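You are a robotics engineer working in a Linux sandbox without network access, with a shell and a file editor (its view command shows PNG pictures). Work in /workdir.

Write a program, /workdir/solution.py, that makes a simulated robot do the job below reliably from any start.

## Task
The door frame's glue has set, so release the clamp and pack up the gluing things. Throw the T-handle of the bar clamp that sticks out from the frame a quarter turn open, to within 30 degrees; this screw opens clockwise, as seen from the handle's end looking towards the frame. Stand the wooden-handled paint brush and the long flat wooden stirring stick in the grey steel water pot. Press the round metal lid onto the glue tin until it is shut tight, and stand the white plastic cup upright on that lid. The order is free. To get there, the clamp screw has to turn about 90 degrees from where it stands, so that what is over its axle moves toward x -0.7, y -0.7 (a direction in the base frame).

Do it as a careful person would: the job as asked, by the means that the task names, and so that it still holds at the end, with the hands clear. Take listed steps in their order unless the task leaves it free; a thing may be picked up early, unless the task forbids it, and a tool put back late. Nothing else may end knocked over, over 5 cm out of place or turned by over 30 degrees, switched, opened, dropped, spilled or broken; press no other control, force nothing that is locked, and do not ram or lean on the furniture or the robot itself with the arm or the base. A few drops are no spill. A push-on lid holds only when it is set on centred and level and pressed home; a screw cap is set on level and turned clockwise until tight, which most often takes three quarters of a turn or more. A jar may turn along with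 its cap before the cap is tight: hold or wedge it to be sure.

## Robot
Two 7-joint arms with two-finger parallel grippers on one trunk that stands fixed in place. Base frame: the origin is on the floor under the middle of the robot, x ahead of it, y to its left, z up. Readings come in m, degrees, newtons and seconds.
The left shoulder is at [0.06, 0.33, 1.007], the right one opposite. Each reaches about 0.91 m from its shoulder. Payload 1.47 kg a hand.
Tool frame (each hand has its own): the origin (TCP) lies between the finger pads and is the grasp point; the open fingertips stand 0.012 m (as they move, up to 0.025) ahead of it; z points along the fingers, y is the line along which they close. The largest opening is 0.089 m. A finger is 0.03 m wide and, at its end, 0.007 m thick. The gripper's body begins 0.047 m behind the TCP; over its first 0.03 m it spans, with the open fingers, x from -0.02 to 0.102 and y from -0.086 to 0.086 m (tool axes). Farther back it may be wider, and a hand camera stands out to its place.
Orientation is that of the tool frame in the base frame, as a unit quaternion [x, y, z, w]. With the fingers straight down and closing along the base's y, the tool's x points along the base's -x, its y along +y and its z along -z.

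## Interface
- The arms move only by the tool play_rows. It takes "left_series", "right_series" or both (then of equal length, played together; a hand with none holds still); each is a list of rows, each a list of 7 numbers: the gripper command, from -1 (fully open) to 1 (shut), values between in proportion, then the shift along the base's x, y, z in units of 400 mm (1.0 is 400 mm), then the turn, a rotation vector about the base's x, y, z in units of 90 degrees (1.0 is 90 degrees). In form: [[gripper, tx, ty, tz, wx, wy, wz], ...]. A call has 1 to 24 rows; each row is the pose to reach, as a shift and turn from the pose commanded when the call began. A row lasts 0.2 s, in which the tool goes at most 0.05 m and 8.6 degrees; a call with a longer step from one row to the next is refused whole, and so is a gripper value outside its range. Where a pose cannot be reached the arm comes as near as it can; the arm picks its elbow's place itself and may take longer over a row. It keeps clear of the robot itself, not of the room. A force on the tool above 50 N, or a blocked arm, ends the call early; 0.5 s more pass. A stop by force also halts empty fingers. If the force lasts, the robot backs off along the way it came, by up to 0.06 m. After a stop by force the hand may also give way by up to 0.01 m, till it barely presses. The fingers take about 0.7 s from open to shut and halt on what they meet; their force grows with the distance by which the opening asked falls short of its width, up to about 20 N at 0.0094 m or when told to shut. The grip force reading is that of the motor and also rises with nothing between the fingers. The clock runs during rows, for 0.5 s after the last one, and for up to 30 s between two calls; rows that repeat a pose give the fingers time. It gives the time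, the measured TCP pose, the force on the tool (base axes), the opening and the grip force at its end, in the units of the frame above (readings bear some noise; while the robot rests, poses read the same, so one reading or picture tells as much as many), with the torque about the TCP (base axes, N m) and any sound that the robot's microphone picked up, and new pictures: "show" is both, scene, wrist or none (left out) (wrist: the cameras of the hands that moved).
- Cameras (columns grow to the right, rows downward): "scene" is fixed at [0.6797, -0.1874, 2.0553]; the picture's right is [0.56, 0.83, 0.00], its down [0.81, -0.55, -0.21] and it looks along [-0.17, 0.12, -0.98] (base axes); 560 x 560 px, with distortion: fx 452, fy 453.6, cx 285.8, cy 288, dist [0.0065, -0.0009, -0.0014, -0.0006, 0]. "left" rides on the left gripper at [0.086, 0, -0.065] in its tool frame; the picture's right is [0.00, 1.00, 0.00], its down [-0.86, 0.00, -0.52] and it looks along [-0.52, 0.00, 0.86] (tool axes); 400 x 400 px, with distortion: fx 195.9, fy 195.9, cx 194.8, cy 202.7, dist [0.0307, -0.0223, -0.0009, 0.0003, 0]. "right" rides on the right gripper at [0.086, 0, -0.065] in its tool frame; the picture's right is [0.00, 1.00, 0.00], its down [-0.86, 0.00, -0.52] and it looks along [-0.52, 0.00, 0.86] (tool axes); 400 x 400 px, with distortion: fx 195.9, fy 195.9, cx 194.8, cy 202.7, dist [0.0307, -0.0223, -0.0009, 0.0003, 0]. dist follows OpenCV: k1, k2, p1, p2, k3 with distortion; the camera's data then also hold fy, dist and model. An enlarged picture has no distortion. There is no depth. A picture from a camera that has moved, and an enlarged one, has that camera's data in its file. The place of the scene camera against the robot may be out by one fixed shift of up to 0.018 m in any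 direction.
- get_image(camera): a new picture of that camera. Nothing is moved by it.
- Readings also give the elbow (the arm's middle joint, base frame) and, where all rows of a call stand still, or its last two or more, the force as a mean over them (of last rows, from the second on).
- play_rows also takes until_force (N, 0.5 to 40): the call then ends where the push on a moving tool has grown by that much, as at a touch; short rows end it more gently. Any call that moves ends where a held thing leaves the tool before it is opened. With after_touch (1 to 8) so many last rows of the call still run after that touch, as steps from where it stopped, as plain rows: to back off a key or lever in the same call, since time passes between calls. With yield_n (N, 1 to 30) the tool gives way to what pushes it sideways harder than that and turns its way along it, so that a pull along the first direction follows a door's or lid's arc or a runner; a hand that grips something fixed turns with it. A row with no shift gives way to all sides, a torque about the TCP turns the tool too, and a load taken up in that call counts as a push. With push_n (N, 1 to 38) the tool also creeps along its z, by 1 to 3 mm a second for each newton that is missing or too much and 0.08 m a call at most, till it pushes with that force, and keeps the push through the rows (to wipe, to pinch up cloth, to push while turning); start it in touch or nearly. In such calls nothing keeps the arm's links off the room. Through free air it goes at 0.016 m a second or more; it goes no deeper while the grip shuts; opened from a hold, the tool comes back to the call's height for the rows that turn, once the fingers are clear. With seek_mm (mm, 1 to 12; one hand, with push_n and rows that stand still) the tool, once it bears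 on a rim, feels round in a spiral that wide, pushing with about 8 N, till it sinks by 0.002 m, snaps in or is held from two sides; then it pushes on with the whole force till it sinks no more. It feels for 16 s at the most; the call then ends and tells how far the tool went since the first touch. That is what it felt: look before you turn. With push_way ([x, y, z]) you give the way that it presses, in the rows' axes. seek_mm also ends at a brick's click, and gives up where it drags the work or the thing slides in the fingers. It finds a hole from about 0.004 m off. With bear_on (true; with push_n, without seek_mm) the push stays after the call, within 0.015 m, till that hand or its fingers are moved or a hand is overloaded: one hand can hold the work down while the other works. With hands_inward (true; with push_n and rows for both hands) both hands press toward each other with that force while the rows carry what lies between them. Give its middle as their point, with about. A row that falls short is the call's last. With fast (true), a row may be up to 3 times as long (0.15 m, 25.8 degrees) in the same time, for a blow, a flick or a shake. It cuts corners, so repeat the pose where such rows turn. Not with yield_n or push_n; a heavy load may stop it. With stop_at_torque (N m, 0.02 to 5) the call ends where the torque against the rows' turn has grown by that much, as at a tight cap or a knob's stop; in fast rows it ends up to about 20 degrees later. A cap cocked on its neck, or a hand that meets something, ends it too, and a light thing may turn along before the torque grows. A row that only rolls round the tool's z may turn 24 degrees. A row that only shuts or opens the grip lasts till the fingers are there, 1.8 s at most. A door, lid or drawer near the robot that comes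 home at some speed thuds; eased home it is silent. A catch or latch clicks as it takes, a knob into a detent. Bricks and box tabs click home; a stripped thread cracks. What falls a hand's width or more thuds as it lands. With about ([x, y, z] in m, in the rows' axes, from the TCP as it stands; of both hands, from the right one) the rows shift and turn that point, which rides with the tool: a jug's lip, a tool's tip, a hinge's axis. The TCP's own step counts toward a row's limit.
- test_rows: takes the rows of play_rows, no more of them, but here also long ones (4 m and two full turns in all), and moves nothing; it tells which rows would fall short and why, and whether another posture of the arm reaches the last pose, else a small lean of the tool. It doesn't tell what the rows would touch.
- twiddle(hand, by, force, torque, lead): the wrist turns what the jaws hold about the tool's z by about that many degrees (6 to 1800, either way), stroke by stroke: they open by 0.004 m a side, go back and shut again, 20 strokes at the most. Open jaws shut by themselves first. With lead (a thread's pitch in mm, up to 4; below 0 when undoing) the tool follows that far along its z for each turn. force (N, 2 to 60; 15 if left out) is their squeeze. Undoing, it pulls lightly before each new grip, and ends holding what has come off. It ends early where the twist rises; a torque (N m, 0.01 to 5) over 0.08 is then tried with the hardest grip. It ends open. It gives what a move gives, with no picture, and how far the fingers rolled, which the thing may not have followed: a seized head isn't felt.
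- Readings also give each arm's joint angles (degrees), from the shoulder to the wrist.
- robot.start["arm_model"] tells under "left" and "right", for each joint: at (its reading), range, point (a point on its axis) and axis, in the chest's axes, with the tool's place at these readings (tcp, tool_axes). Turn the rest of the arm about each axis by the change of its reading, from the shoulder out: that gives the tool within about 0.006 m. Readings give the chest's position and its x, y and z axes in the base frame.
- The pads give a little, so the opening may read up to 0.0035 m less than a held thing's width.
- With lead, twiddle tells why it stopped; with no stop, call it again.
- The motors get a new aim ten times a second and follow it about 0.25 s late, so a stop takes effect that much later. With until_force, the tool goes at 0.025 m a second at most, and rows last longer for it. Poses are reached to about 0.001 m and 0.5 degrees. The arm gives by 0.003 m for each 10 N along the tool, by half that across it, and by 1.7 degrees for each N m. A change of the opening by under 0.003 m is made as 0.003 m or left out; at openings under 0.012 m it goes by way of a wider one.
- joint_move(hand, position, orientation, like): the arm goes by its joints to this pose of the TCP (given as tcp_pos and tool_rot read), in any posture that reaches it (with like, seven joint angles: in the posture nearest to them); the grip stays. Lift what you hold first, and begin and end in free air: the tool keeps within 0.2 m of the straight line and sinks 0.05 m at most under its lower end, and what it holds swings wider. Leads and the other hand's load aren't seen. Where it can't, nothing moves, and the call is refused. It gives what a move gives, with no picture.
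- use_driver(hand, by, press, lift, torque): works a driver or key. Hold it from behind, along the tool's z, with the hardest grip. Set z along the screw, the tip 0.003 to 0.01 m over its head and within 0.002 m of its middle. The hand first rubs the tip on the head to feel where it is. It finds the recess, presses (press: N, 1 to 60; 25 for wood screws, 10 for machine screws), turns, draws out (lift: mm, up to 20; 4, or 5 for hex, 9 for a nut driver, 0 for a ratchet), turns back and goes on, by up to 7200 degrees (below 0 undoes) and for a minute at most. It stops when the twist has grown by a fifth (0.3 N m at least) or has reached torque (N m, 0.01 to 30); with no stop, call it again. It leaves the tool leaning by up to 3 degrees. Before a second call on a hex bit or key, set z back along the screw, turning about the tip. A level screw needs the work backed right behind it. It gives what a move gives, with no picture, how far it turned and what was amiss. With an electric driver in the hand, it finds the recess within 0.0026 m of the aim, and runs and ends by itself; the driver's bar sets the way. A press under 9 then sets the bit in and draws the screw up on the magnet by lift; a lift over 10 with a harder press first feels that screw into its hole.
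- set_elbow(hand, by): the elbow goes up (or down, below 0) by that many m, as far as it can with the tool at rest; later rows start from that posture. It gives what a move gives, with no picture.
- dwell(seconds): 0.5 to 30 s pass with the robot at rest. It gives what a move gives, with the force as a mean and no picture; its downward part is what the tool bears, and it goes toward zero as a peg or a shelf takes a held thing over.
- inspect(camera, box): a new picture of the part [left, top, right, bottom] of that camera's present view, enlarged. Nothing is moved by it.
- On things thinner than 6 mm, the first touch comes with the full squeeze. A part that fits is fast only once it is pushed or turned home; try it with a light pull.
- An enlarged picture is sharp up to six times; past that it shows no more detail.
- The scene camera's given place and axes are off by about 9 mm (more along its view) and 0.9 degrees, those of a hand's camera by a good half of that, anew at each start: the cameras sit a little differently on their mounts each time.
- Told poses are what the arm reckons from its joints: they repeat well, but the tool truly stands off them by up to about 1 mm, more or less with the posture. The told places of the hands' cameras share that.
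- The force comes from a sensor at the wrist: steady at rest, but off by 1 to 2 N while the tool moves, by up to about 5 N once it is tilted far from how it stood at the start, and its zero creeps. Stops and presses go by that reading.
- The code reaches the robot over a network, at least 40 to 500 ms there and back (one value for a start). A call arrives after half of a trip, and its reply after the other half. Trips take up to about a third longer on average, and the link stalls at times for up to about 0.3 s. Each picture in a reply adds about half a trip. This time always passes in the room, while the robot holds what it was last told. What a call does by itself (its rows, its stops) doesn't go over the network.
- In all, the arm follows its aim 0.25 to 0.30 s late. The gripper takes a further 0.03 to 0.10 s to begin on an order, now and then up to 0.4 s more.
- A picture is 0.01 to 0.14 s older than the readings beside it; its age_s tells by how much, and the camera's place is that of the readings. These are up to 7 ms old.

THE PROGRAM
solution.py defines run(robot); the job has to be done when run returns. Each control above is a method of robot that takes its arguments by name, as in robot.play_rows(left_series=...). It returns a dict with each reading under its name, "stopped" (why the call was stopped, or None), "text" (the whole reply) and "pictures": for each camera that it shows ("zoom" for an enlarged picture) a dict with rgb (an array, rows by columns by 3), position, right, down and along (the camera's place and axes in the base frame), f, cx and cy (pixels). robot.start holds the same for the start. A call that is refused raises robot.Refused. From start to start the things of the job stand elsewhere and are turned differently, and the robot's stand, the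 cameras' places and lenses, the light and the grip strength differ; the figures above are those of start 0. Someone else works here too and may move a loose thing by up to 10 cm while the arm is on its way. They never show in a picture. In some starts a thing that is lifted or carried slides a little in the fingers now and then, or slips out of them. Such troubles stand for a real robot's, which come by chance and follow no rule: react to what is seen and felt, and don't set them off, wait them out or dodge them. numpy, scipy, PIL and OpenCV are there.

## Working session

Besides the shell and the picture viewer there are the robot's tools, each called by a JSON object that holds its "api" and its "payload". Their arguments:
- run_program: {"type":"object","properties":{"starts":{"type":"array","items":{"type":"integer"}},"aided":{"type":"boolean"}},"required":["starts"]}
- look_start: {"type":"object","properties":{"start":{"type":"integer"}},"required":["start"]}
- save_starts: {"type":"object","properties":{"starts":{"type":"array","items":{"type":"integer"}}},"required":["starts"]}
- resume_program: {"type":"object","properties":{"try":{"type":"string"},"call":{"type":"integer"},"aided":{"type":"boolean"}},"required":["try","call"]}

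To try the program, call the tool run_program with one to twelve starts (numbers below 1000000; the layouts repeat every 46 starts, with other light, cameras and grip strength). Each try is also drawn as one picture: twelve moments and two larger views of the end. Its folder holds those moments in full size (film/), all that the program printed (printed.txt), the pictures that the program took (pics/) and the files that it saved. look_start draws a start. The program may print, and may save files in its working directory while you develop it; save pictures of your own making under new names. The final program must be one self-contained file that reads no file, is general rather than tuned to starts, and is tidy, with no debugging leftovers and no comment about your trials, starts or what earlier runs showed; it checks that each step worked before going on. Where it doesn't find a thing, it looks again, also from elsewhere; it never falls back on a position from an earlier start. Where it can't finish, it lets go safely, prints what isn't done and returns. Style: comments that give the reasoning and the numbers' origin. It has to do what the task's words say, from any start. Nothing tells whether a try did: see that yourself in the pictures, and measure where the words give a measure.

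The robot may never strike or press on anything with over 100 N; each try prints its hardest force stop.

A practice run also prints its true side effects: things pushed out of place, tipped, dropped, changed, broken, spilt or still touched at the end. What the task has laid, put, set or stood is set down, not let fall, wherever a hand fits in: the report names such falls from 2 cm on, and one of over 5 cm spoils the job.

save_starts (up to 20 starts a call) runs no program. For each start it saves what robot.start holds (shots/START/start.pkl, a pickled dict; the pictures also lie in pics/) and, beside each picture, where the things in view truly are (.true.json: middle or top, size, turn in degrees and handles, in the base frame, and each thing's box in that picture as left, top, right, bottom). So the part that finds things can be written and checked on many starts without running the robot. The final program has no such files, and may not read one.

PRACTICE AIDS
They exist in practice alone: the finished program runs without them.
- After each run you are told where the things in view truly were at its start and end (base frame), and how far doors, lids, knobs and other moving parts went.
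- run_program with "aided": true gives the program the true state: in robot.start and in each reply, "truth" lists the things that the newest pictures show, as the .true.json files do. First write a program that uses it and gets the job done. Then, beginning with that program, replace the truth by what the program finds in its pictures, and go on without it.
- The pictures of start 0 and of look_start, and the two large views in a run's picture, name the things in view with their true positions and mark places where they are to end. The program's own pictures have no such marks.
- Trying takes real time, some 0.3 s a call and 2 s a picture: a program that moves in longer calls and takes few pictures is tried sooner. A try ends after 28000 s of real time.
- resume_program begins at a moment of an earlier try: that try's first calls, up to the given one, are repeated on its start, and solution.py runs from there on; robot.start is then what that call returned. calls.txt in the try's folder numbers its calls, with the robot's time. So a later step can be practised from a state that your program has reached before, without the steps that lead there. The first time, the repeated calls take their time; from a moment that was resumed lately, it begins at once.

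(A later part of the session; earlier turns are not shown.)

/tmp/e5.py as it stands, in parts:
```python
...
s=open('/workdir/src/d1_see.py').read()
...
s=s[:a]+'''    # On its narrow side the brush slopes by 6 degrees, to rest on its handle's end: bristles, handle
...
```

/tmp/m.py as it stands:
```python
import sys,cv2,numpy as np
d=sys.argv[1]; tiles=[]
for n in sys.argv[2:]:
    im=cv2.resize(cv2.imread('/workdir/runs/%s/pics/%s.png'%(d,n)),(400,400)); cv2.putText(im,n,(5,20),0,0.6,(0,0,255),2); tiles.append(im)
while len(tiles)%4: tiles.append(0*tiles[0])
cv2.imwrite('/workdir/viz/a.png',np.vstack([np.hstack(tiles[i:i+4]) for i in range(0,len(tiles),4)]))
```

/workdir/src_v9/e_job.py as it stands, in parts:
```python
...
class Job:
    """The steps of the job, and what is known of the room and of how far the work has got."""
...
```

{"api": "run_program", "payload": {"starts": [1025,1026,1027,1028,1029,1030,1031,1032,1033,1034,1035,1036], "aided": false}}

```text
start 1025: the program ran to its end; ended at 343 s after 283 calls; force stops 0; side effects: none; picture: runs/037_start1025/film.png
truly, at the start (base frame, m): clamp screw middle [0.627, -0.172, 0.824], turned to -0.0 degrees (shut -5400.0, open 1980.0); paint brush middle [0.045, -0.806, 0.808], turned 92.0 degrees; brush water pot middle [0.149, -0.512, 0.847], turned -107.0 degrees; glue tin middle [0.202, -0.65, 0.869], turned -10.0 degrees; stirring stick middle [0.335, -0.917, 0.804], turned -133.0 degrees; glue cup middle [0.48, -0.721, 0.838], turned -24.0 degrees; tin lid middle [0.46, -0.58, 0.847], turned 0.0 degrees; clamp jaw middle [0.626, -0.433, 0.784], slid to -0.0 (shut -0.06, open 0.022)
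truly, at the end (base frame, m): clamp screw middle [0.627, -0.173, 0.824], turned to 89.5 degrees (shut -5400.0, open 1980.0); paint brush middle [0.13, -0.519, 0.91], turned 21.0 degrees; brush water pot middle [0.149, -0.512, 0.847], turned -107.0 degrees; glue tin middle [0.202, -0.65, 0.869], turned -10.0 degrees; stirring stick middle [0.125, -0.477, 0.942], turned 138.0 degrees; glue cup middle [0.202, -0.65, 0.98], turned -24.0 degrees; tin lid middle [0.202, -0.65, 0.938], turned -40.0 degrees; tape measure middle [0.02, -0.58, 0.833], turned 40.0 degrees; cotton rag middle [-0.198, -0.638, 0.801], its own corners [[-0.297, -0.773, 0.801], [-0.063, -0.729, 0.801], [-0.103, -0.511, 0.801], [-0.336, -0.555, 0.801]], 100% lying open; red pencil middle [-0.033, -0.787, 0.803], turned 70.0 degrees
truly, parts that move: clamp screw turns from -5400 (shut) to 1980 (open) degrees: -0 at the start, -0 to 89.5 on the way, 89.5 at the end; clamp jaw slides from -60 (shut) to 22 (open) mm: -0 at the start, -0 to 1 on the way, 1 at the end
stick: right arm: stopped in row 13 (right hand): the held thing left the tool; the commanded pose is now the measured one

start 1026: the program ran to its end; ended at 471 s after 350 calls; force stops 0; side effects: none; picture: runs/037_start1026/film.png
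truly, at the start (base frame, m): clamp screw middle [0.53, 0.357, 0.824], turned to -0.0 degrees (shut -5400.0, open 1980.0); paint brush middle [0.636, -0.334, 0.808], turned 57.0 degrees; brush water pot middle [0.484, -0.323, 0.847], turned 41.0 degrees; glue tin middle [0.573, -0.177, 0.869], turned 45.0 degrees; stirring stick middle [0.809, -0.306, 0.804], turned -147.0 degrees; glue cup middle [0.812, -0.148, 0.838], turned -140.0 degrees; tin lid middle [0.7, -0.05, 0.847], turned 45.0 degrees; tape measure middle [0.389, -0.361, 0.833], turned 85.0 degrees
truly, at the end (base frame, m): clamp screw middle [0.531, 0.356, 0.824], turned to 87.5 degrees (shut -5400.0, open 1980.0); paint brush middle [0.496, -0.344, 0.908], turned 120.0 degrees; brush water pot middle [0.485, -0.326, 0.847], turned 43.0 degrees; glue tin middle [0.573, -0.177, 0.869], turned 45.0 degrees; stirring stick middle [0.525, -0.321, 0.943], turned -14.0 degrees; glue cup middle [0.568, -0.182, 0.98], turned 9.0 degrees; tin lid middle [0.573, -0.177, 0.938], turned 43.0 degrees
truly, parts that move: clamp screw turns from -5400 (shut) to 1980 (open) degrees: -0 at the start, -0 to 87.5 on the way, 87.5 at the end; clamp jaw slides from -60 (shut) to 22 (open) mm: -0 at the start, -0 to 1 on the way, 1 at the end
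cup: right arm: stopped in row 6 (right hand): the held thing left the tool; the commanded pose is now the measured one
stick: right arm: stopped in row 5 (right hand): the held thing left the tool; the commanded pose is now the measured one

start 1027: the program ran to its end; ended at 423 s after 292 calls; force stops 0; side effects: none; picture: runs/037_start1027/film.png
truly, at the start (base frame, m): clamp screw middle [0.353, 0.039, 0.824], turned to -0.0 degrees (shut -5400.0, open 1980.0); paint brush middle [0.486, -0.673, 0.808], turned 70.0 degrees; brush water pot middle [0.264, -0.588, 0.847], turned 8.0 degrees; glue tin middle [0.403, -0.475, 0.869], turned 50.0 degrees; stirring stick middle [0.742, -0.712, 0.804], turned -91.0 degrees; glue cup middle [0.639, -0.471, 0.838], turned -175.0 degrees; tin lid middle [0.523, -0.368, 0.847], turned 45.0 degrees; tape measure middle [0.212, -0.679, 0.833], turned 85.0 degrees; clamp jaw middle [0.537, -0.146, 0.784], slid to -0.0 (shut -0.06, open 0.022)
truly, at the end (base frame, m): clamp screw middle [0.354, 0.038, 0.824], turned to 90.1 degrees (shut -5400.0, open 1980.0); paint brush middle [0.244, -0.58, 0.908], turned -20.0 degrees; brush water pot middle [0.264, -0.588, 0.847], turned 8.0 degrees; glue tin middle [0.403, -0.475, 0.869], turned 50.0 degrees; stirring stick middle [0.237, -0.62, 0.94], turned 35.0 degrees; glue cup middle [0.404, -0.475, 0.98], turned -175.0 degrees; tin lid middle [0.403, -0.475, 0.938], turned 4.0 degrees; tape measure middle [0.212, -0.679, 0.833], turned 85.0 degrees
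truly, parts that move: clamp screw turns from -5400 (shut) to 1980 (open) degrees: -0 at the start, -0 to 90.1 on the way, 90.1 at the end; clamp jaw slides from -60 (shut) to 22 (open) mm: -0 at the start, -0 to 1 on the way, 1 at the end

start 1028: the program ran to its end; ended at 498 s after 320 calls; force stops 0; side effects: none; picture: runs/037_start1028/film.png
truly, at the start (base frame, m): clamp screw middle [0.53, 0.286, 0.824], turned to -0.0 degrees (shut -5400.0, open 1980.0); paint brush middle [0.676, -0.581, 0.808], turned -88.0 degrees; brush water pot middle [0.463, -0.484, 0.847], turned 126.0 degrees; glue tin middle [0.631, -0.326, 0.869], turned -108.0 degrees; stirring stick middle [0.792, -0.34, 0.804], turned 135.0 degrees; glue cup middle [0.887, -0.339, 0.838], turned 126.0 degrees; tin lid middle [0.7, -0.12, 0.847], turned 45.0 degrees; clamp jaw middle [0.714, 0.101, 0.784], slid to -0.0 (shut -0.06, open 0.022); tape measure middle [0.389, -0.431, 0.833], turned 85.0 degrees
truly, at the end (base frame, m): clamp screw middle [0.531, 0.286, 0.824], turned to 87.2 degrees (shut -5400.0, open 1980.0); paint brush middle [0.459, -0.511, 0.908], turned 78.0 degrees; brush water pot middle [0.463, -0.49, 0.847], turned 130.0 degrees; glue tin middle [0.632, -0.326, 0.869], turned -107.0 degrees; stirring stick middle [0.496, -0.513, 0.943], turned -55.0 degrees; glue cup middle [0.632, -0.325, 0.98], turned 126.0 degrees; tin lid middle [0.632, -0.326, 0.938], turned 45.0 degrees
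truly, parts that move: clamp screw turns from -5400 (shut) to 1980 (open) degrees: -0 at the start, -0 to 87.2 on the way, 87.2 at the end; clamp jaw slides from -60 (shut) to 22 (open) mm: -0 at the start, -0 to 1 on the way, 1 at the end

start 1029: the program ran to its end; ended at 355 s after 279 calls; force stops 0; side effects: none; picture: runs/037_start1029/film.png
truly, at the start (base frame, m): clamp screw middle [0.495, 0.322, 0.824], turned to -0.0 degrees (shut -5400.0, open 1980.0); paint brush middle [0.573, -0.361, 0.808], turned 135.0 degrees; brush water pot middle [0.507, -0.412, 0.847], turned -141.0 degrees; glue tin middle [0.542, -0.163, 0.869], turned 155.0 degrees; stirring stick middle [0.809, -0.488, 0.804], turned 170.0 degrees; glue cup middle [0.887, -0.315, 0.838], turned 127.0 degrees; tin lid middle [0.665, -0.085, 0.847], turned 45.0 degrees; tape measure middle [0.354, -0.396, 0.833], turned 85.0 degrees
truly, at the end (base frame, m): clamp screw middle [0.496, 0.321, 0.824], turned to 90.5 degrees (shut -5400.0, open 1980.0); paint brush middle [0.508, -0.391, 0.908], turned -94.0 degrees; brush water pot middle [0.507, -0.411, 0.847], turned -142.0 degrees; glue tin middle [0.542, -0.163, 0.869], turned 155.0 degrees; stirring stick middle [0.502, -0.392, 0.948], turned 92.0 degrees; glue cup middle [0.543, -0.162, 0.98], turned 127.0 degrees; tin lid middle [0.542, -0.163, 0.938], turned 46.0 degrees
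truly, parts that move: clamp screw turns from -5400 (shut) to 1980 (open) degrees: -0 at the start, -0 to 90.5 on the way, 90.5 at the end; clamp jaw slides from -60 (shut) to 22 (open) mm: -0 at the start, -0 to 1 on the way, 1 at the end

start 1030: the program ran to its end; ended at 354 s after 273 calls; force stops 0; side effects: none; picture: runs/037_start1030/film.png
truly, at the start (base frame, m): clamp screw middle [0.627, -0.122, 0.824], turned to -0.0 degrees (shut -5400.0, open 1980.0); paint brush middle [0.093, -0.714, 0.808], turned -55.0 degrees; brush water pot middle [0.149, -0.484, 0.847], turned 107.0 degrees; glue tin middle [0.28, -0.53, 0.869], turned 0.0 degrees; stirring stick middle [0.302, -0.945, 0.804], turned 171.0 degrees; glue cup middle [0.452, -0.814, 0.838], turned -22.0 degrees; tin lid middle [0.46, -0.53, 0.847], turned 0.0 degrees; clamp jaw middle [0.626, -0.383, 0.784], slid to -0.0 (shut -0.06, open 0.022); tape measure middle [0.02, -0.53, 0.833], turned 40.0 degrees
truly, at the end (base frame, m): clamp screw middle [0.627, -0.123, 0.824], turned to 86.1 degrees (shut -5400.0, open 1980.0); paint brush middle [0.161, -0.466, 0.908], turned -123.0 degrees; brush water pot middle [0.149, -0.484, 0.847], turned 107.0 degrees; glue tin middle [0.28, -0.53, 0.869], turned 0.0 degrees; stirring stick middle [0.127, -0.451, 0.944], turned 104.0 degrees; glue cup middle [0.279, -0.529, 0.98], turned -18.0 degrees; tin lid middle [0.28, -0.53, 0.938], turned -17.0 degrees; tape measure middle [0.02, -0.53, 0.833], turned 40.0 degrees; red pencil middle [-0.033, -0.737, 0.803], turned 70.0 degrees; cotton rag middle [-0.198, -0.588, 0.801], its own corners [[-0.297, -0.723, 0.801], [-0.063, -0.679, 0.801], [-0.103, -0.461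, 0.801], [-0.336, -0.505, 0.801]], 100% lying open
truly, parts that move: clamp screw turns from -5400 (shut) to 1980 (open) degrees: -0 at the start, -0 to 86.1 on the way, 86.1 at the end; clamp jaw slides from -60 (shut) to 22 (open) mm: -0 at the start, -0 to 1 on the way, 1 at the end

start 1031: the program ran to its end; ended at 372 s after 280 calls; force stops 0; side effects: none; picture: runs/037_start1031/film.png
truly, at the start (base frame, m): clamp screw middle [0.495, 0.322, 0.824], turned to -0.0 degrees (shut -5400.0, open 1980.0); paint brush middle [0.682, -0.556, 0.808], turned -152.0 degrees; brush water pot middle [0.514, -0.472, 0.847], turned 157.0 degrees; glue tin middle [0.455, -0.221, 0.869], turned 117.0 degrees; stirring stick middle [0.774, -0.333, 0.804], turned 121.0 degrees; glue cup middle [0.909, -0.299, 0.838], turned -174.0 degrees; tin lid middle [0.665, -0.085, 0.847], turned 45.0 degrees; tape measure middle [0.354, -0.396, 0.833], turned 85.0 degrees
truly, at the end (base frame, m): clamp screw middle [0.496, 0.321, 0.824], turned to 89.4 degrees (shut -5400.0, open 1980.0); paint brush middle [0.506, -0.49, 0.909], turned 65.0 degrees; brush water pot middle [0.514, -0.472, 0.847], turned 157.0 degrees; glue tin middle [0.454, -0.221, 0.869], turned 117.0 degrees; stirring stick middle [0.538, -0.502, 0.944], turned -75.0 degrees; glue cup middle [0.455, -0.224, 0.98], turned -174.0 degrees; tin lid middle [0.454, -0.221, 0.938], turned 43.0 degrees
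truly, parts that move: clamp screw turns from -5400 (shut) to 1980 (open) degrees: -0 at the start, -0 to 89.4 on the way, 89.4 at the end; clamp jaw slides from -60 (shut) to 22 (open) mm: -0 at the start, -0 to 1 on the way, 1 at the end

start 1032: the program ran to its end; ended at 365 s after 302 calls; force stops 0; side effects: none; picture: runs/037_start1032/film.png
truly, at the start (base frame, m): clamp screw middle [0.495, 0.322, 0.824], turned to -0.0 degrees (shut -5400.0, open 1980.0); paint brush middle [0.625, -0.414, 0.808], turned 172.0 degrees; brush water pot middle [0.407, -0.303, 0.847], turned -6.0 degrees; glue tin middle [0.544, -0.189, 0.869], turned -137.0 degrees; stirring stick middle [0.757, -0.304, 0.804], turned 135.0 degrees; glue cup middle [0.848, -0.28, 0.838], turned -2.0 degrees; tin lid middle [0.665, -0.085, 0.847], turned 45.0 degrees; tape measure middle [0.354, -0.396, 0.833], turned 85.0 degrees
truly, at the end (base frame, m): clamp screw middle [0.496, 0.321, 0.824], turned to 87.9 degrees (shut -5400.0, open 1980.0); paint brush middle [0.41, -0.326, 0.908], turned 98.0 degrees; brush water pot middle [0.407, -0.305, 0.847], turned -5.0 degrees; glue tin middle [0.544, -0.189, 0.869], turned -136.0 degrees; stirring stick middle [0.445, -0.316, 0.943], turned -36.0 degrees; glue cup middle [0.544, -0.19, 0.98], turned -2.0 degrees; tin lid middle [0.544, -0.189, 0.938], turned 44.0 degrees
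truly, parts that move: clamp screw turns from -5400 (shut) to 1980 (open) degrees: -0 at the start, -0 to 87.9 on the way, 87.9 at the end; clamp jaw slides from -60 (shut) to 22 (open) mm: -0 at the start, -0 to 1 on the way, 1 at the end
brush: right arm: stopped in row 9 (right hand): the held thing left the tool; the commanded pose is now the measured one

start 1033: the program ran to its end; ended at 331 s after 275 calls; force stops 0; side effects: none; picture: runs/037_start1033/film.png
truly, at the start (base frame, m): clamp screw middle [0.495, 0.322, 0.824], turned to -0.0 degrees (shut -5400.0, open 1980.0); paint brush middle [0.6, -0.424, 0.808], turned -126.0 degrees; brush water pot middle [0.442, -0.275, 0.847], turned 48.0 degrees; glue tin middle [0.577, -0.221, 0.869], turned -131.0 degrees; stirring stick middle [0.798, -0.377, 0.804], turned -149.0 degrees; glue cup middle [0.749, -0.207, 0.838], turned 84.0 degrees; tin lid middle [0.665, -0.085, 0.847], turned 45.0 degrees; tape measure middle [0.354, -0.396, 0.833], turned 85.0 degrees
truly, at the end (base frame, m): clamp screw middle [0.496, 0.321, 0.824], turned to 90.5 degrees (shut -5400.0, open 1980.0); paint brush middle [0.432, -0.258, 0.909], turned -61.0 degrees; brush water pot middle [0.442, -0.275, 0.847], turned 48.0 degrees; glue tin middle [0.577, -0.221, 0.869], turned -131.0 degrees; stirring stick middle [0.402, -0.281, 0.944], turned 168.0 degrees; glue cup middle [0.577, -0.22, 0.98], turned 84.0 degrees; tin lid middle [0.577, -0.221, 0.938], turned 41.0 degrees
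truly, parts that move: clamp screw turns from -5400 (shut) to 1980 (open) degrees: -0 at the start, -0 to 90.5 on the way, 90.5 at the end; clamp jaw slides from -60 (shut) to 22 (open) mm: -0 at the start, -0 to 1 on the way, 1 at the end

start 1034: the program ran to its end; ended at 803 s after 497 calls; force stops 0; side effects: none; picture: runs/037_start1034/film.png
truly, at the start (base frame, m): clamp screw middle [0.53, 0.286, 0.824], turned to -0.0 degrees (shut -5400.0, open 1980.0); paint brush middle [0.763, -0.449, 0.808], turned 145.0 degrees; brush water pot middle [0.535, -0.501, 0.847], turned 44.0 degrees; glue tin middle [0.501, -0.296, 0.869], turned 166.0 degrees; stirring stick middle [0.764, -0.298, 0.804], turned -41.0 degrees; glue cup middle [0.897, -0.304, 0.838], turned -117.0 degrees; tin lid middle [0.7, -0.12, 0.847], turned 45.0 degrees; tape measure middle [0.389, -0.431, 0.833], turned 85.0 degrees; clamp jaw middle [0.714, 0.101, 0.784], slid to -0.0 (shut -0.06, open 0.022)
truly, at the end (base frame, m): clamp screw middle [0.531, 0.286, 0.824], turned to 89.2 degrees (shut -5400.0, open 1980.0); paint brush middle [0.862, -0.532, 0.808], turned 160.0 degrees; brush water pot middle [0.535, -0.501, 0.847], turned 44.0 degrees; glue tin middle [0.501, -0.296, 0.869], turned 166.0 degrees; stirring stick middle [0.577, -0.473, 0.934], turned -144.0 degrees; glue cup middle [0.502, -0.296, 0.98], turned -146.0 degrees; tin lid middle [0.501, -0.296, 0.938], turned 45.0 degrees
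truly, parts that move: clamp screw turns from -5400 (shut) to 1980 (open) degrees: -0 at the start, -0 to 89.2 on the way, 89.2 at the end; clamp jaw slides from -60 (shut) to 22 (open) mm: -0 at the start, -0 to 1 on the way, 1 at the end
brush: right arm: stopped in row 3 (right hand): the held thing left the tool; the commanded pose is now the measured one
brush: right arm: stopped in row 3 (right hand): the held thing left the tool; the commanded pose is now the measured one
brush: right arm: stopped in row 3 (right hand): the held thing left the tool; the commanded pose is now the measured one
brush: right arm: stopped in row 3 (right hand): the held thing left the tool; the commanded pose is now the measured one
brush: right arm: stopped in row 3 (right hand): the held thing left the tool; the commanded pose is now the measured one
brush: right arm: stopped in row 3 (right hand): the held thing left the tool; the commanded pose is now the measured one
brush: right arm: stopped in row 3 (right hand): the held thing left the tool; the commanded pose is now the measured one
brush: right arm: stopped in row 3 (right hand): the held thing left the tool; the commanded pose is now the measured one
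brush: right arm: stopped in row 5 (right hand): the held thing left the tool; the commanded pose is now the measured one
brush: right arm: stopped in row 5 (right hand): the held thing left the tool; the commanded pose is now the measured one
brush: right arm: stopped in row 5 (right hand): the held thing left the tool; the commanded pose is now the measured one
brush: right arm: stopped in row 5 (right hand): the held thing left the tool; the commanded pose is now the measured one
Not done: stand the brush in the pot.

start 1035: the program ran to its end; ended at 341 s after 279 calls; force stops 0; side effects: none; picture: runs/037_start1035/film.png
truly, at the start (base frame, m): clamp screw middle [0.53, 0.286, 0.824], turned to -0.0 degrees (shut -5400.0, open 1980.0); paint brush middle [0.593, -0.488, 0.808], turned 140.0 degrees; brush water pot middle [0.467, -0.354, 0.847], turned 45.0 degrees; glue tin middle [0.544, -0.252, 0.869], turned 23.0 degrees; stirring stick middle [0.812, -0.55, 0.804], turned 123.0 degrees; glue cup middle [0.87, -0.281, 0.838], turned 152.0 degrees; tin lid middle [0.7, -0.12, 0.847], turned 45.0 degrees; tape measure middle [0.389, -0.431, 0.833], turned 85.0 degrees; clamp jaw middle [0.714, 0.102, 0.784], slid to -0.0 (shut -0.06, open 0.022)
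truly, at the end (base frame, m): clamp screw middle [0.531, 0.286, 0.824], turned to 88.8 degrees (shut -5400.0, open 1980.0); paint brush middle [0.464, -0.333, 0.908], turned -82.0 degrees; brush water pot middle [0.467, -0.354, 0.847], turned 45.0 degrees; glue tin middle [0.544, -0.252, 0.869], turned 23.0 degrees; stirring stick middle [0.428, -0.342, 0.943], turned 143.0 degrees; glue cup middle [0.544, -0.251, 0.98], turned 153.0 degrees; tin lid middle [0.544, -0.252, 0.938], turned 50.0 degrees
truly, parts that move: clamp screw turns from -5400 (shut) to 1980 (open) degrees: -0 at the start, -0 to 88.8 on the way, 88.8 at the end; clamp jaw slides from -60 (shut) to 22 (open) mm: -0 at the start, -0 to 1 on the way, 1 at the end

start 1036: the program ran to its end; ended at 444 s after 308 calls; force stops 0; side effects: none; picture: runs/037_start1036/film.png
truly, at the start (base frame, m): clamp screw middle [0.46, 0.286, 0.824], turned to -0.0 degrees (shut -5400.0, open 1980.0); paint brush middle [0.537, -0.396, 0.808], turned 135.0 degrees; brush water pot middle [0.472, -0.504, 0.847], turned 173.0 degrees; glue tin middle [0.502, -0.248, 0.869], turned 45.0 degrees; stirring stick middle [0.733, -0.343, 0.804], turned 152.0 degrees; glue cup middle [0.843, -0.293, 0.838], turned -135.0 degrees; tin lid middle [0.629, -0.12, 0.847], turned 45.0 degrees; tape measure middle [0.318, -0.431, 0.833], turned 85.0 degrees; clamp jaw middle [0.643, 0.101, 0.784], slid to -0.0 (shut -0.06, open 0.022)
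truly, at the end (base frame, m): clamp screw middle [0.46, 0.286, 0.824], turned to 88.6 degrees (shut -5400.0, open 1980.0); paint brush middle [0.465, -0.52, 0.914], turned 70.0 degrees; brush water pot middle [0.472, -0.504, 0.847], turned 173.0 degrees; glue tin middle [0.502, -0.247, 0.869], turned 45.0 degrees; stirring stick middle [0.431, -0.487, 0.935], turned -19.0 degrees; glue cup middle [0.503, -0.248, 0.98], turned -135.0 degrees; tin lid middle [0.502, -0.247, 0.938], turned 47.0 degrees; cotton rag middle [0.204, -0.627, 0.801], its own corners [[0.231, -0.792, 0.801], [0.364, -0.595, 0.801], [0.182, -0.469, 0.801], [0.049, -0.666, 0.801]], 100% lying open
truly, parts that move: clamp screw turns from -5400 (shut) to 1980 (open) degrees: -0 at the start, -0 to 88.6 on the way, 88.6 at the end; clamp jaw slides from -60 (shut) to 22 (open) mm: -0 at the start, -0 to 1 on the way, 1 at the end
```

```bash
cd /workdir; sed -n 185,270p runs/037_start1034/calls.txt | awk '{printf "%s:%s(%s) ",$1,$4,$2}'; echo; ls runs/037_start1034/pics | grep -v json | tr '\n' ' ' | sed 's/.png//g' | cut -c900-2400
```

```text
185:play_rows(281.8) 186:get_image(282.1) 187:play_rows(283.7) 188:play_rows(285.1) 189:play_rows(287.0) 190:play_rows(288.2) 191:play_rows(289.9) 192:play_rows(291.9) 193:play_rows(293.3) 194:play_rows(295.0) 195:play_rows(296.6) 196:play_rows(298.5) 197:joint_move(301.3) 198:joint_move(304.1) 199:get_image(304.5) 200:inspect(305.1) 201:inspect(306.1) 202:inspect(307.7) 203:inspect(308.8) 204:joint_move(314.9) 205:joint_move(317.0) 206:test_rows(317.4) 207:get_image(317.7) 208:play_rows(319.6) 209:get_image(319.9) 210:play_rows(321.4) 211:play_rows(322.9) 212:play_rows(324.7) 213:play_rows(325.9) 214:play_rows(327.6) 215:play_rows(329.6) 216:play_rows(330.9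) 217:play_rows(332.6) 218:play_rows(334.3) 219:play_rows(336.1) 220:joint_move(339.0) 221:joint_move(341.7) 222:get_image(342.1) 223:inspect(342.6) 224:inspect(343.6) 225:inspect(345.1) 226:inspect(346.2) 227:joint_move(353.1) 228:joint_move(355.9) 229:test_rows(356.2) 230:get_image(356.6) 231:play_rows(359.2) 232:get_image(359.5) 233:play_rows(361.0) 234:play_rows(362.5) 235:play_rows(364.3) 236:play_rows(365.6) 237:play_rows(367.3) 238:play_rows(369.3) 239:play_rows(370.8) 240:play_rows(372.6) 241:play_rows(374.4) 242:play_rows(376.2) 243:joint_move(379.1) 244:joint_move(381.9) 245:get_image(382.2) 246:inspect(382.8) 247:inspect(383.8) 248:inspect(385.3) 249:inspect(386.4) 250:joint_move(393.2) 251:joint_move(395.1) 252:test_rows(395.5) 253:get_image(395.8) 254:play_rows(397.7) 255:get_image(398.1) 256:play_rows(400.4) 257:play_rows(401.8) 258:play_rows(403.6) 259:play_rows(405.0) 260:play_rows(406.7) 261:play_rows(408.8) 262:play_rows(410.0) 263:play_rows(411.7) 264:play_rows(413.5) 265:play_rows(415.4) 266:joint_move(417.4) 267:joint_move(419.6) 268:get_image(419.9) 269:inspect(420.6) 270:inspect(421.7) 
om 260_zoom 264_right 266_right 281_scene 282_zoom 283_zoom 284_zoom 285_zoom 289_right 291_right 305_scene 306_zoom 307_zoom 308_zoom 309_zoom 313_right 315_right 329_scene 330_zoom 331_zoom 332_zoom 333_zoom 337_right 339_right 353_scene 354_zoom 355_zoom 356_zoom 357_zoom 361_right 363_right 377_scene 378_zoom 379_zoom 380_zoom 381_zoom 385_right 387_right 401_scene 402_zoom 403_zoom 404_zoom 405_zoom 409_right 411_right 425_scene 426_zoom 427_zoom 428_zoom 429_zoom 433_right 435_right 449_scene 450_zoom 451_zoom 452_zoom 453_zoom 457_right 459_right 473_scene 474_zoom 475_zoom 476_zoom 477_zoom 481_right 483_right 497_scene 498_zoom 499_zoom 500_zoom 501_zoom 506_right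 508_right 516_right 526_scene 527_zoom 528_right 532_right 533_scene 534_zoom 540_scene 541_zoom 542_zoom 543_zoom 
```

View /workdir/runs/037_start1034/film.png

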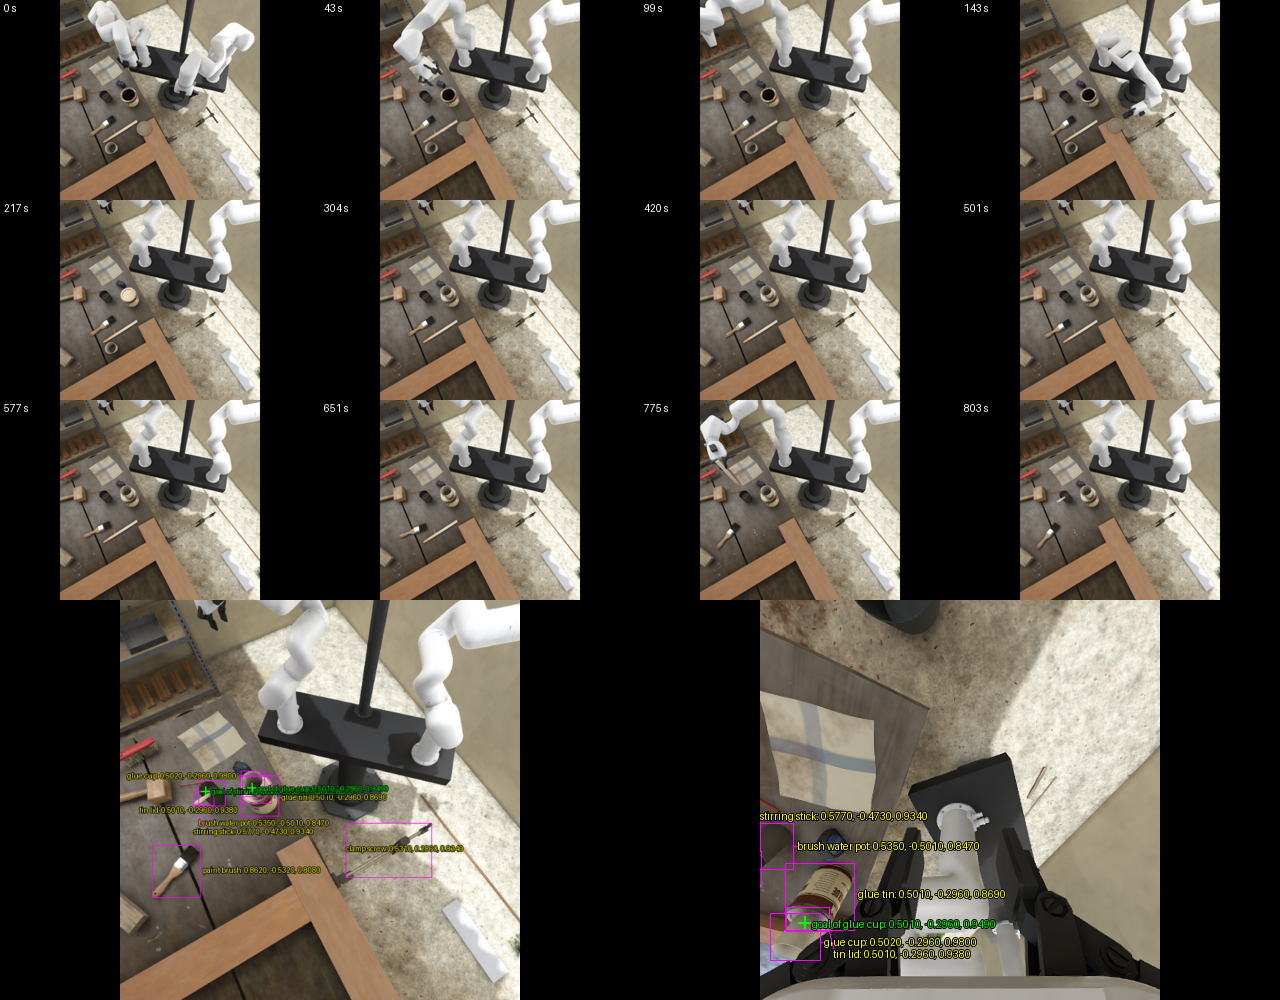

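```bash
cd /workdir; python3 /tmp/m.py 037_start1034 239_right 241_right 264_right 266_right 481_right 483_right 2>&1 | tail -1; ls runs/037_start1034/pics | grep -v json | tr '\n' ' ' | sed 's/.png//g' | cut -c650-920; cat > /tmp/only.py <<'E'

TRIES=3
_init4=Job.__init__
def _j4(s,robot): _init4(s,robot); s.done.add('handle')
Job.__init__=_j4
E
python3 dev/build.py dev/spy.py /tmp/only.py; cat src/c_arm.py
```

```text
76_zoom 177_zoom 178_zoom 179_zoom 185_right 187_right 193_scene 194_zoom 200_right 205_scene 206_zoom 207_zoom 208_zoom 209_zoom 215_right 217_right 231_scene 232_zoom 233_zoom 234_zoom 235_zoom 239_right 241_right 256_scene 257_zoom 258_zoom 259_zoom 260_zoom 264_right


# ------------------------------------------------------------------------------ moving an arm

class Arm:
    """One arm: its newest readings, and moves that raise Trouble unless they go as told."""

    def __init__(self, robot, side):
        self.robot, self.side, self.chain = robot, side, Chain(robot.start, side)
        self.read(robot.start)
        self.aim, self.opening = self.pose, FULL_OPEN      # what was last commanded
        self.load = NO_LOAD
        self.taken = None       # while it carries something: the way to put that back
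        self.parked = False

    def read(self, reply):
        def reading(name):
            return np.array(reply[f"{self.side}_{name}"])
        self.pose = pose(reading("tcp_pos"), Rotation.from_quat(reading("tool_rot")).as_matrix())
        self.posture, self.force = reading("joint angles"), reading("ft_force")
        self.width, self.text = float(reading("gripper_width")), reply["text"]

    @property
    def place(self):
        return self.pose[:3, 3]

    def holds(self):
        """Whether something keeps the fingers from shutting as told; empty ones get there to 0.3 mm."""
        return self.width > self.opening + 0.0012

    def rows(self, poses):
        """Poses as the robot's rows: shifts in units of 0.4 m and turns in units of 90 degrees."""
        poses = np.array(poses)
        shifts = (poses[:, :3, 3] - self.aim[:3, 3]) / 0.4
        turns = Rotation.from_matrix(poses[:, :3, :3] @ self.aim[:3, :3].T).as_rotvec(degrees=True) / 90
        grip = np.full(len(poses), 1.0 - 2.0 * self.opening / FULL_OPEN)
        return {f"{self.side}_series": np.column_stack([grip, shifts, turns]).tolist()}

    def play(self, poses, retries=3, **options):
        """Play the poses, 24 to a call.  Tells whether a touch that was asked for ended them."""
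        self.parked = False
        for first in range(0, len(poses), 24):
            chunk = poses[first:first + 24]
            try:
                reply = self.robot.play_rows(**self.rows(chunk), **options)
            except self.robot.Refused as refusal:
                raise Trouble(f"{self.side} arm: {refusal}") from None
            self.read(reply)
            stopped = reply["stopped"] or ("a pose was out of reach" if "out of reach" in self.text else "")
            self.aim = self.pose if stopped else chunk[-1]      # the robot goes on from where it got
            if "as much as was asked" in stopped:
                return True
            if "left the tool" in stopped and not self.taken and retries:
                # Fingertips that rest on a thing can pass for a grip; nothing has been lost.
                nearest = first + np.argmin([np.abs(each - self.pose).sum() for each in chunk])
                return self.play(self.path([poses[nearest]], 0.02) + poses[nearest + 1:], retries - 1, **options)
            if stopped:
                raise Trouble(f"{self.side} arm: {stopped}")
        return False

    def path(self, goals, step):
        """Rows' poses through the goals; they turn by 7.5 degrees at most, where 8.6 are allowed."""
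        poses = [self.aim]
        for goal in goals:
            poses += between(poses[-1], goal, step, 7.5)
        return poses[1:]

    def can_go(self, goals):
        """The robot's own word on whether it reaches these poses, one after the other."""
        self.aim = self.pose
        try:
            return not goals or "fall short" not in self.robot.test_rows(**self.rows(goals))["text"]
        except self.robot.Refused:
            return False

    def move(self, *goals, step=0.04):
        """Straight moves through free air.  There the reading is the truer place to start from."""
        self.aim = self.pose
        self.play(self.path(goals, step) + [goals[-1]])

    def push(self, *goals, step=0.005):
        """Slow moves in contact, where the arm gives and its aim lies beyond the reading."""
        self.play(self.path(goals, step) + [goals[-1]] * 2)

    def feel(self, goal, force, step=0.004):
        """Creep toward the goal; tells whether the tool met something on the way."""
        self.aim = self.pose
        return self.play(self.path([goal], step), until_force=force)

    def grip(self, opening):
        """Set the fingers; the second row gives them time to settle."""
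        self.opening = opening
        self.play([self.aim] * 2)

    def jump(self, line, like):
        """Go to the line's end by a joint move; tells whether the robot agreed to it."""
        try:
            reply = self.robot.joint_move(
                hand=self.side, position=line[-1][:3, 3].tolist(), like=like.tolist(),
                orientation=Rotation.from_matrix(line[-1][:3, :3]).as_quat().tolist())
        except self.robot.Refused:
            return False
        self.read(reply)
        self.aim, self.parked = self.pose, False
        if reply["stopped"]:
            raise Trouble(f"{self.side} arm: {reply['stopped']}")
        return True

    def lead(self, line):
        """Lead the tool along the line at 0.15 m a second or less; tells whether the robot agreed to it."""
        agreed = self.can_go(line)
        if agreed:
            self.move(*line, step=0.03)
        return agreed

    def swing(self, posture, goal):
        """Change to the posture in pieces, so that the tool keeps to the planned line.

        A joint move is quick, but would fling a thing that slips; so a load is led if it can be.
        The robot then picks the elbow's place itself, which a joint move on the spot puts right.
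        """
        pieces = int(np.abs(posture - self.posture)[:7 if self.taken else 6].max() / 65.0) + 1
        for like in np.linspace(self.posture, posture, pieces + 1)[1:]:
            line = list(self.chain.forward(np.linspace(self.posture, like, 13)[1:])[0])
            if goal is not None and np.allclose(like, posture):
                line[-1] = goal
            if self.taken and self.lead(line):
                if np.abs(like - self.posture).max() > 15.0:
                    self.jump(line, like)
            elif not (self.jump(line, like) or self.lead(line)):
                raise NoRoute(f"the {self.side} arm cannot change to that posture")

    def travel(self, posture, solids, goal=None):
        """Go to the posture (and exactly to the tool pose, if one is given) around the solids."""
        route = joint_route(self, posture, solids)
        if route is None:
            raise NoRoute(f"no clear route for the {self.side} arm")
        for via in route[:-1]:
            self.swing(via, None)
        self.swing(posture, goal)
```

{"api": "run_program", "payload": {"starts": [1034], "aided": true}}

```text
start 1034: the program ran to its end; ended at 420 s after 263 calls; force stops 0; side effects: none; picture: runs/038_start1034/film.png
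truly, at the start (base frame, m): clamp screw middle [0.53, 0.286, 0.824], turned to -0.0 degrees (shut -5400.0, open 1980.0); paint brush middle [0.763, -0.449, 0.808], turned 145.0 degrees; brush water pot middle [0.535, -0.501, 0.847], turned 44.0 degrees; glue tin middle [0.501, -0.296, 0.869], turned 166.0 degrees; stirring stick middle [0.764, -0.298, 0.804], turned -41.0 degrees; glue cup middle [0.897, -0.304, 0.838], turned -117.0 degrees; tin lid middle [0.7, -0.12, 0.847], turned 45.0 degrees; tape measure middle [0.389, -0.431, 0.833], turned 85.0 degrees; clamp jaw middle [0.714, 0.101, 0.784], slid to -0.0 (shut -0.06, open 0.022)
truly, at the end (base frame, m): clamp screw middle [0.53, 0.286, 0.824], turned to -0.0 degrees (shut -5400.0, open 1980.0); paint brush middle [0.779, -0.453, 0.808], turned 137.0 degrees; brush water pot middle [0.535, -0.501, 0.847], turned 44.0 degrees; glue tin middle [0.501, -0.296, 0.869], turned 166.0 degrees; stirring stick middle [0.586, -0.495, 0.934], turned -173.0 degrees; glue cup middle [0.502, -0.296, 0.98], turned -146.0 degrees; tin lid middle [0.501, -0.296, 0.938], turned 46.0 degrees
truly, parts that move: clamp screw turns from -5400 (shut) to 1980 (open) degrees: -0 at the start, -0 to -0 on the way, -0 at the end; clamp jaw slides from -60 (shut) to 22 (open) mm: -0 at the start, -0 to -0 on the way, -0 at the end
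brush: right arm: stopped in row 6 (right hand): the held thing left the tool; the commanded pose is now the m
brush: right arm: stopped in row 6 (right hand): the held thing left the tool; the commanded pose is now the m
brush: right arm: stopped in row 3 (right hand): the held thing left the tool; the commanded pose is now the m
Not done: stand the brush in the pot.
```

View /workdir/viz/a.png

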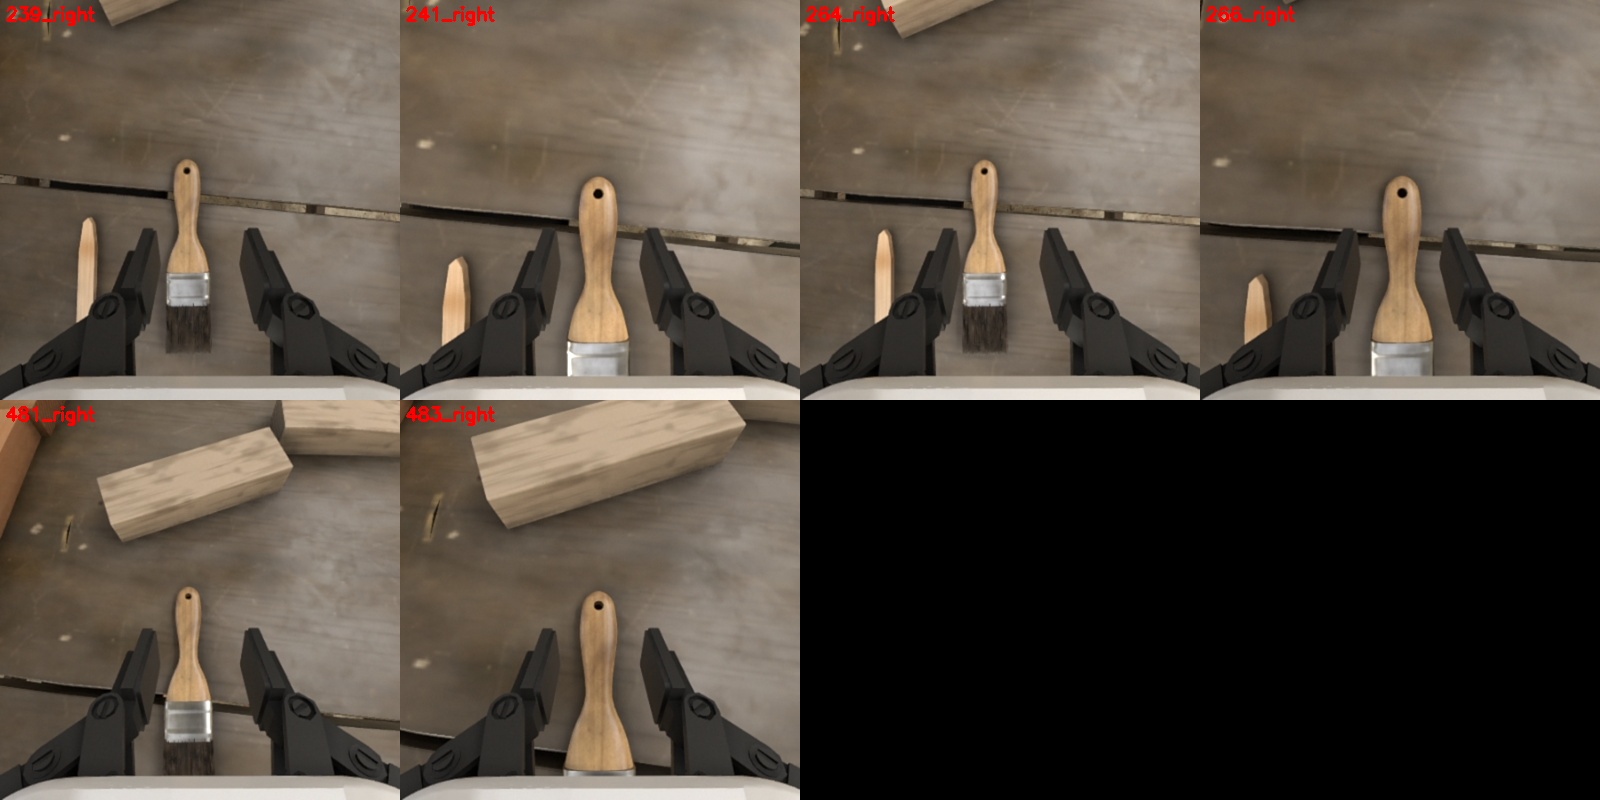

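```bash
cd /workdir; cp solution_v9.py solution.py; grep -n -A45 "survey \['cup'" runs/038_start1034/log.txt | sed -n 1,62p | cut -c1-230
```

```text
77:survey ['cup', 'handle', 'lid'] []
78-RELAY brush
79-    begin side  right (-1, -0.06, 30) 3.17 off 1
80-    #160 right brush err -0.3 0.2 0.0 az -0.3 s 0.92
81-    #162 right brush err -0.6 0.4 0.0 az 0.0 s 0.73
82-  #168 play_rows ['stopped in row 6 (right hand): the held thing left the tool; the commanded pose is now the measured one']
83-  #168(167) MOVED paint brush [ 0.763 -0.449  0.808] -> [ 0.769 -0.45   0.808] rel [-0.06  -0.001 -0.01 ] -> [-0.075 -0.003  0.028] tilt 0 yaw 141.0 w 0.0
84-brush: right arm: stopped in row 6 (right hand): the held thing left the tool; the commanded pose is now the measured one
85-    #175 scene cup err 0.7 0.3 0.0 az 0.0 s 0.79
86-    #176 scene pot err 0.1 -0.0 0.0 az 0.0 s 0.95
87-    stands brush True(na) False
88-    #177 scene brush err -0.0 -1.1 0.0 az -0.2 s 0.86
89-    #178 scene stick err 3.5 1.2 0.0 az 0.0 s 0.91
90:survey ['cup', 'handle', 'lid'] []
91-RELAY brush
92-    begin side  right (-1, -0.06, 30) 3.2 off 1
93-    #182 right brush err -0.7 -0.6 0.0 az -0.4 s 0.88
94-    #184 right brush err -0.3 -0.2 0.0 az -0.1 s 0.71
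95-  #190 play_rows ['stopped in row 6 (right hand): the held thing left the tool; the commanded pose is now the measured one']
96-  #190(189) MOVED paint brush [ 0.77  -0.45   0.808] -> [ 0.776 -0.448  0.808] rel [-0.059 -0.    -0.009] -> [-0.076 -0.006  0.026] tilt 0 yaw 137.0 w 0.0
97-brush: right arm: stopped in row 6 (right hand): the held thing left the tool; the commanded pose is now the measured one
98-    #197 scene cup err 0.7 0.3 0.0 az 0.0 s 0.79
99-    #198 scene pot err 0.1 -0.0 0.0 az 0.0 s 0.94
100-    stands brush True(na) False
101-    #199 scene brush err 0.4 -0.3 0.0 az -0.0 s 0.87
102-    #200 scene stick err 3.8 1.1 0.0 az -0.0 s 0.92
103:survey ['cup', 'handle', 'lid'] []
104-RELAY brush
105-    begin side  right (-1, -0.06, 30) 3.26 off 1
106-    #204 right brush err -0.6 0.4 0.0 az -0.0 s 0.87
107-    #206 right brush err -0.2 0.2 0.0 az -0.0 s 0.73
108-  #212(211) MOVED paint brush [ 0.775 -0.448  0.808] -> [ 0.778 -0.45   0.83 ] rel [-0.06 -0.   -0.01] -> [-0.067 -0.001  0.007] tilt 14 yaw 137.0 w 0.0288
109-  #213 play_rows ['stopped in row 3 (right hand): the held thing left the tool; the commanded pose is now the measured one']
110-  #213(212) MOVED paint brush [ 0.778 -0.45   0.83 ] -> [ 0.779 -0.453  0.808] rel [-0.067 -0.001  0.007] -> [-0.094  0.001  0.062] tilt 0 yaw 137.0 w 0.0
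111-brush: right arm: stopped in row 3 (right hand): the held thing left the tool; the commanded pose is now the measured one
112-    #220 scene cup err 0.7 0.3 0.0 az 0.0 s 0.79
113-    #221 scene pot err 0.1 -0.0 0.0 az 0.0 s 0.94
114-    stands brush True(na) False
115-    #222 scene brush err 0.5 -0.8 0.0 az -0.4 s 0.87
116-    #223 scene stick err 3.1 1.1 0.0 az 0.0 s 0.92
117:survey ['cup', 'handle', 'lid'] []
118-    begin side  right (1, -0.07, 15) 2.01 off 0
119-    #228 right stick err 3.3 0.5 0.0 az 0.1 s 0.98
120-    #230 right stick err 0.7 0.3 0.0 az 0.1 s 0.97
121-    held stick same prior [ 0.765  -0.2973  0.9144] new [ 0.765  -0.2973  0.9144] true [0.765, -0.297, 0.914] w 0.0204
122-    begin side  right 180 1.01 off 1
123-    held stick same prior [ 0.4752 -0.5007  1.1008] new [ 0.4752 -0.5007  1.1008] true [0.475, -0.5, 1.101] w 0.0204
124-    held stick changed prior [ 0.5351 -0.5015  0.9552] new [ 0.5357 -0.5006  0.9627] true [0.535, -0.501, 0.955] w 0.0204
125-  #255(254) MOVED stirring stick [ 0.55  -0.5    0.957] -> [ 0.586 -0.495  0.934] rel [0.063 0.001 0.042] -> [0.071 0.007 0.083] tilt 58 yaw -173.0 w 0.0452
126-    #261 scene cup err 0.7 0.3 0.0 az 0.0 s 0.79
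127-    #262 scene pot err 0.1 0.2 0.0 az 0.0 s 0.89
128-    #263 scene brush err 0.5 -0.7 0.0 az -0.4 s 0.87
129-    stands stick True
130:survey ['cup', 'handle', 'lid', 'stick'] []
131-Not done: stand the brush in the pot.
```

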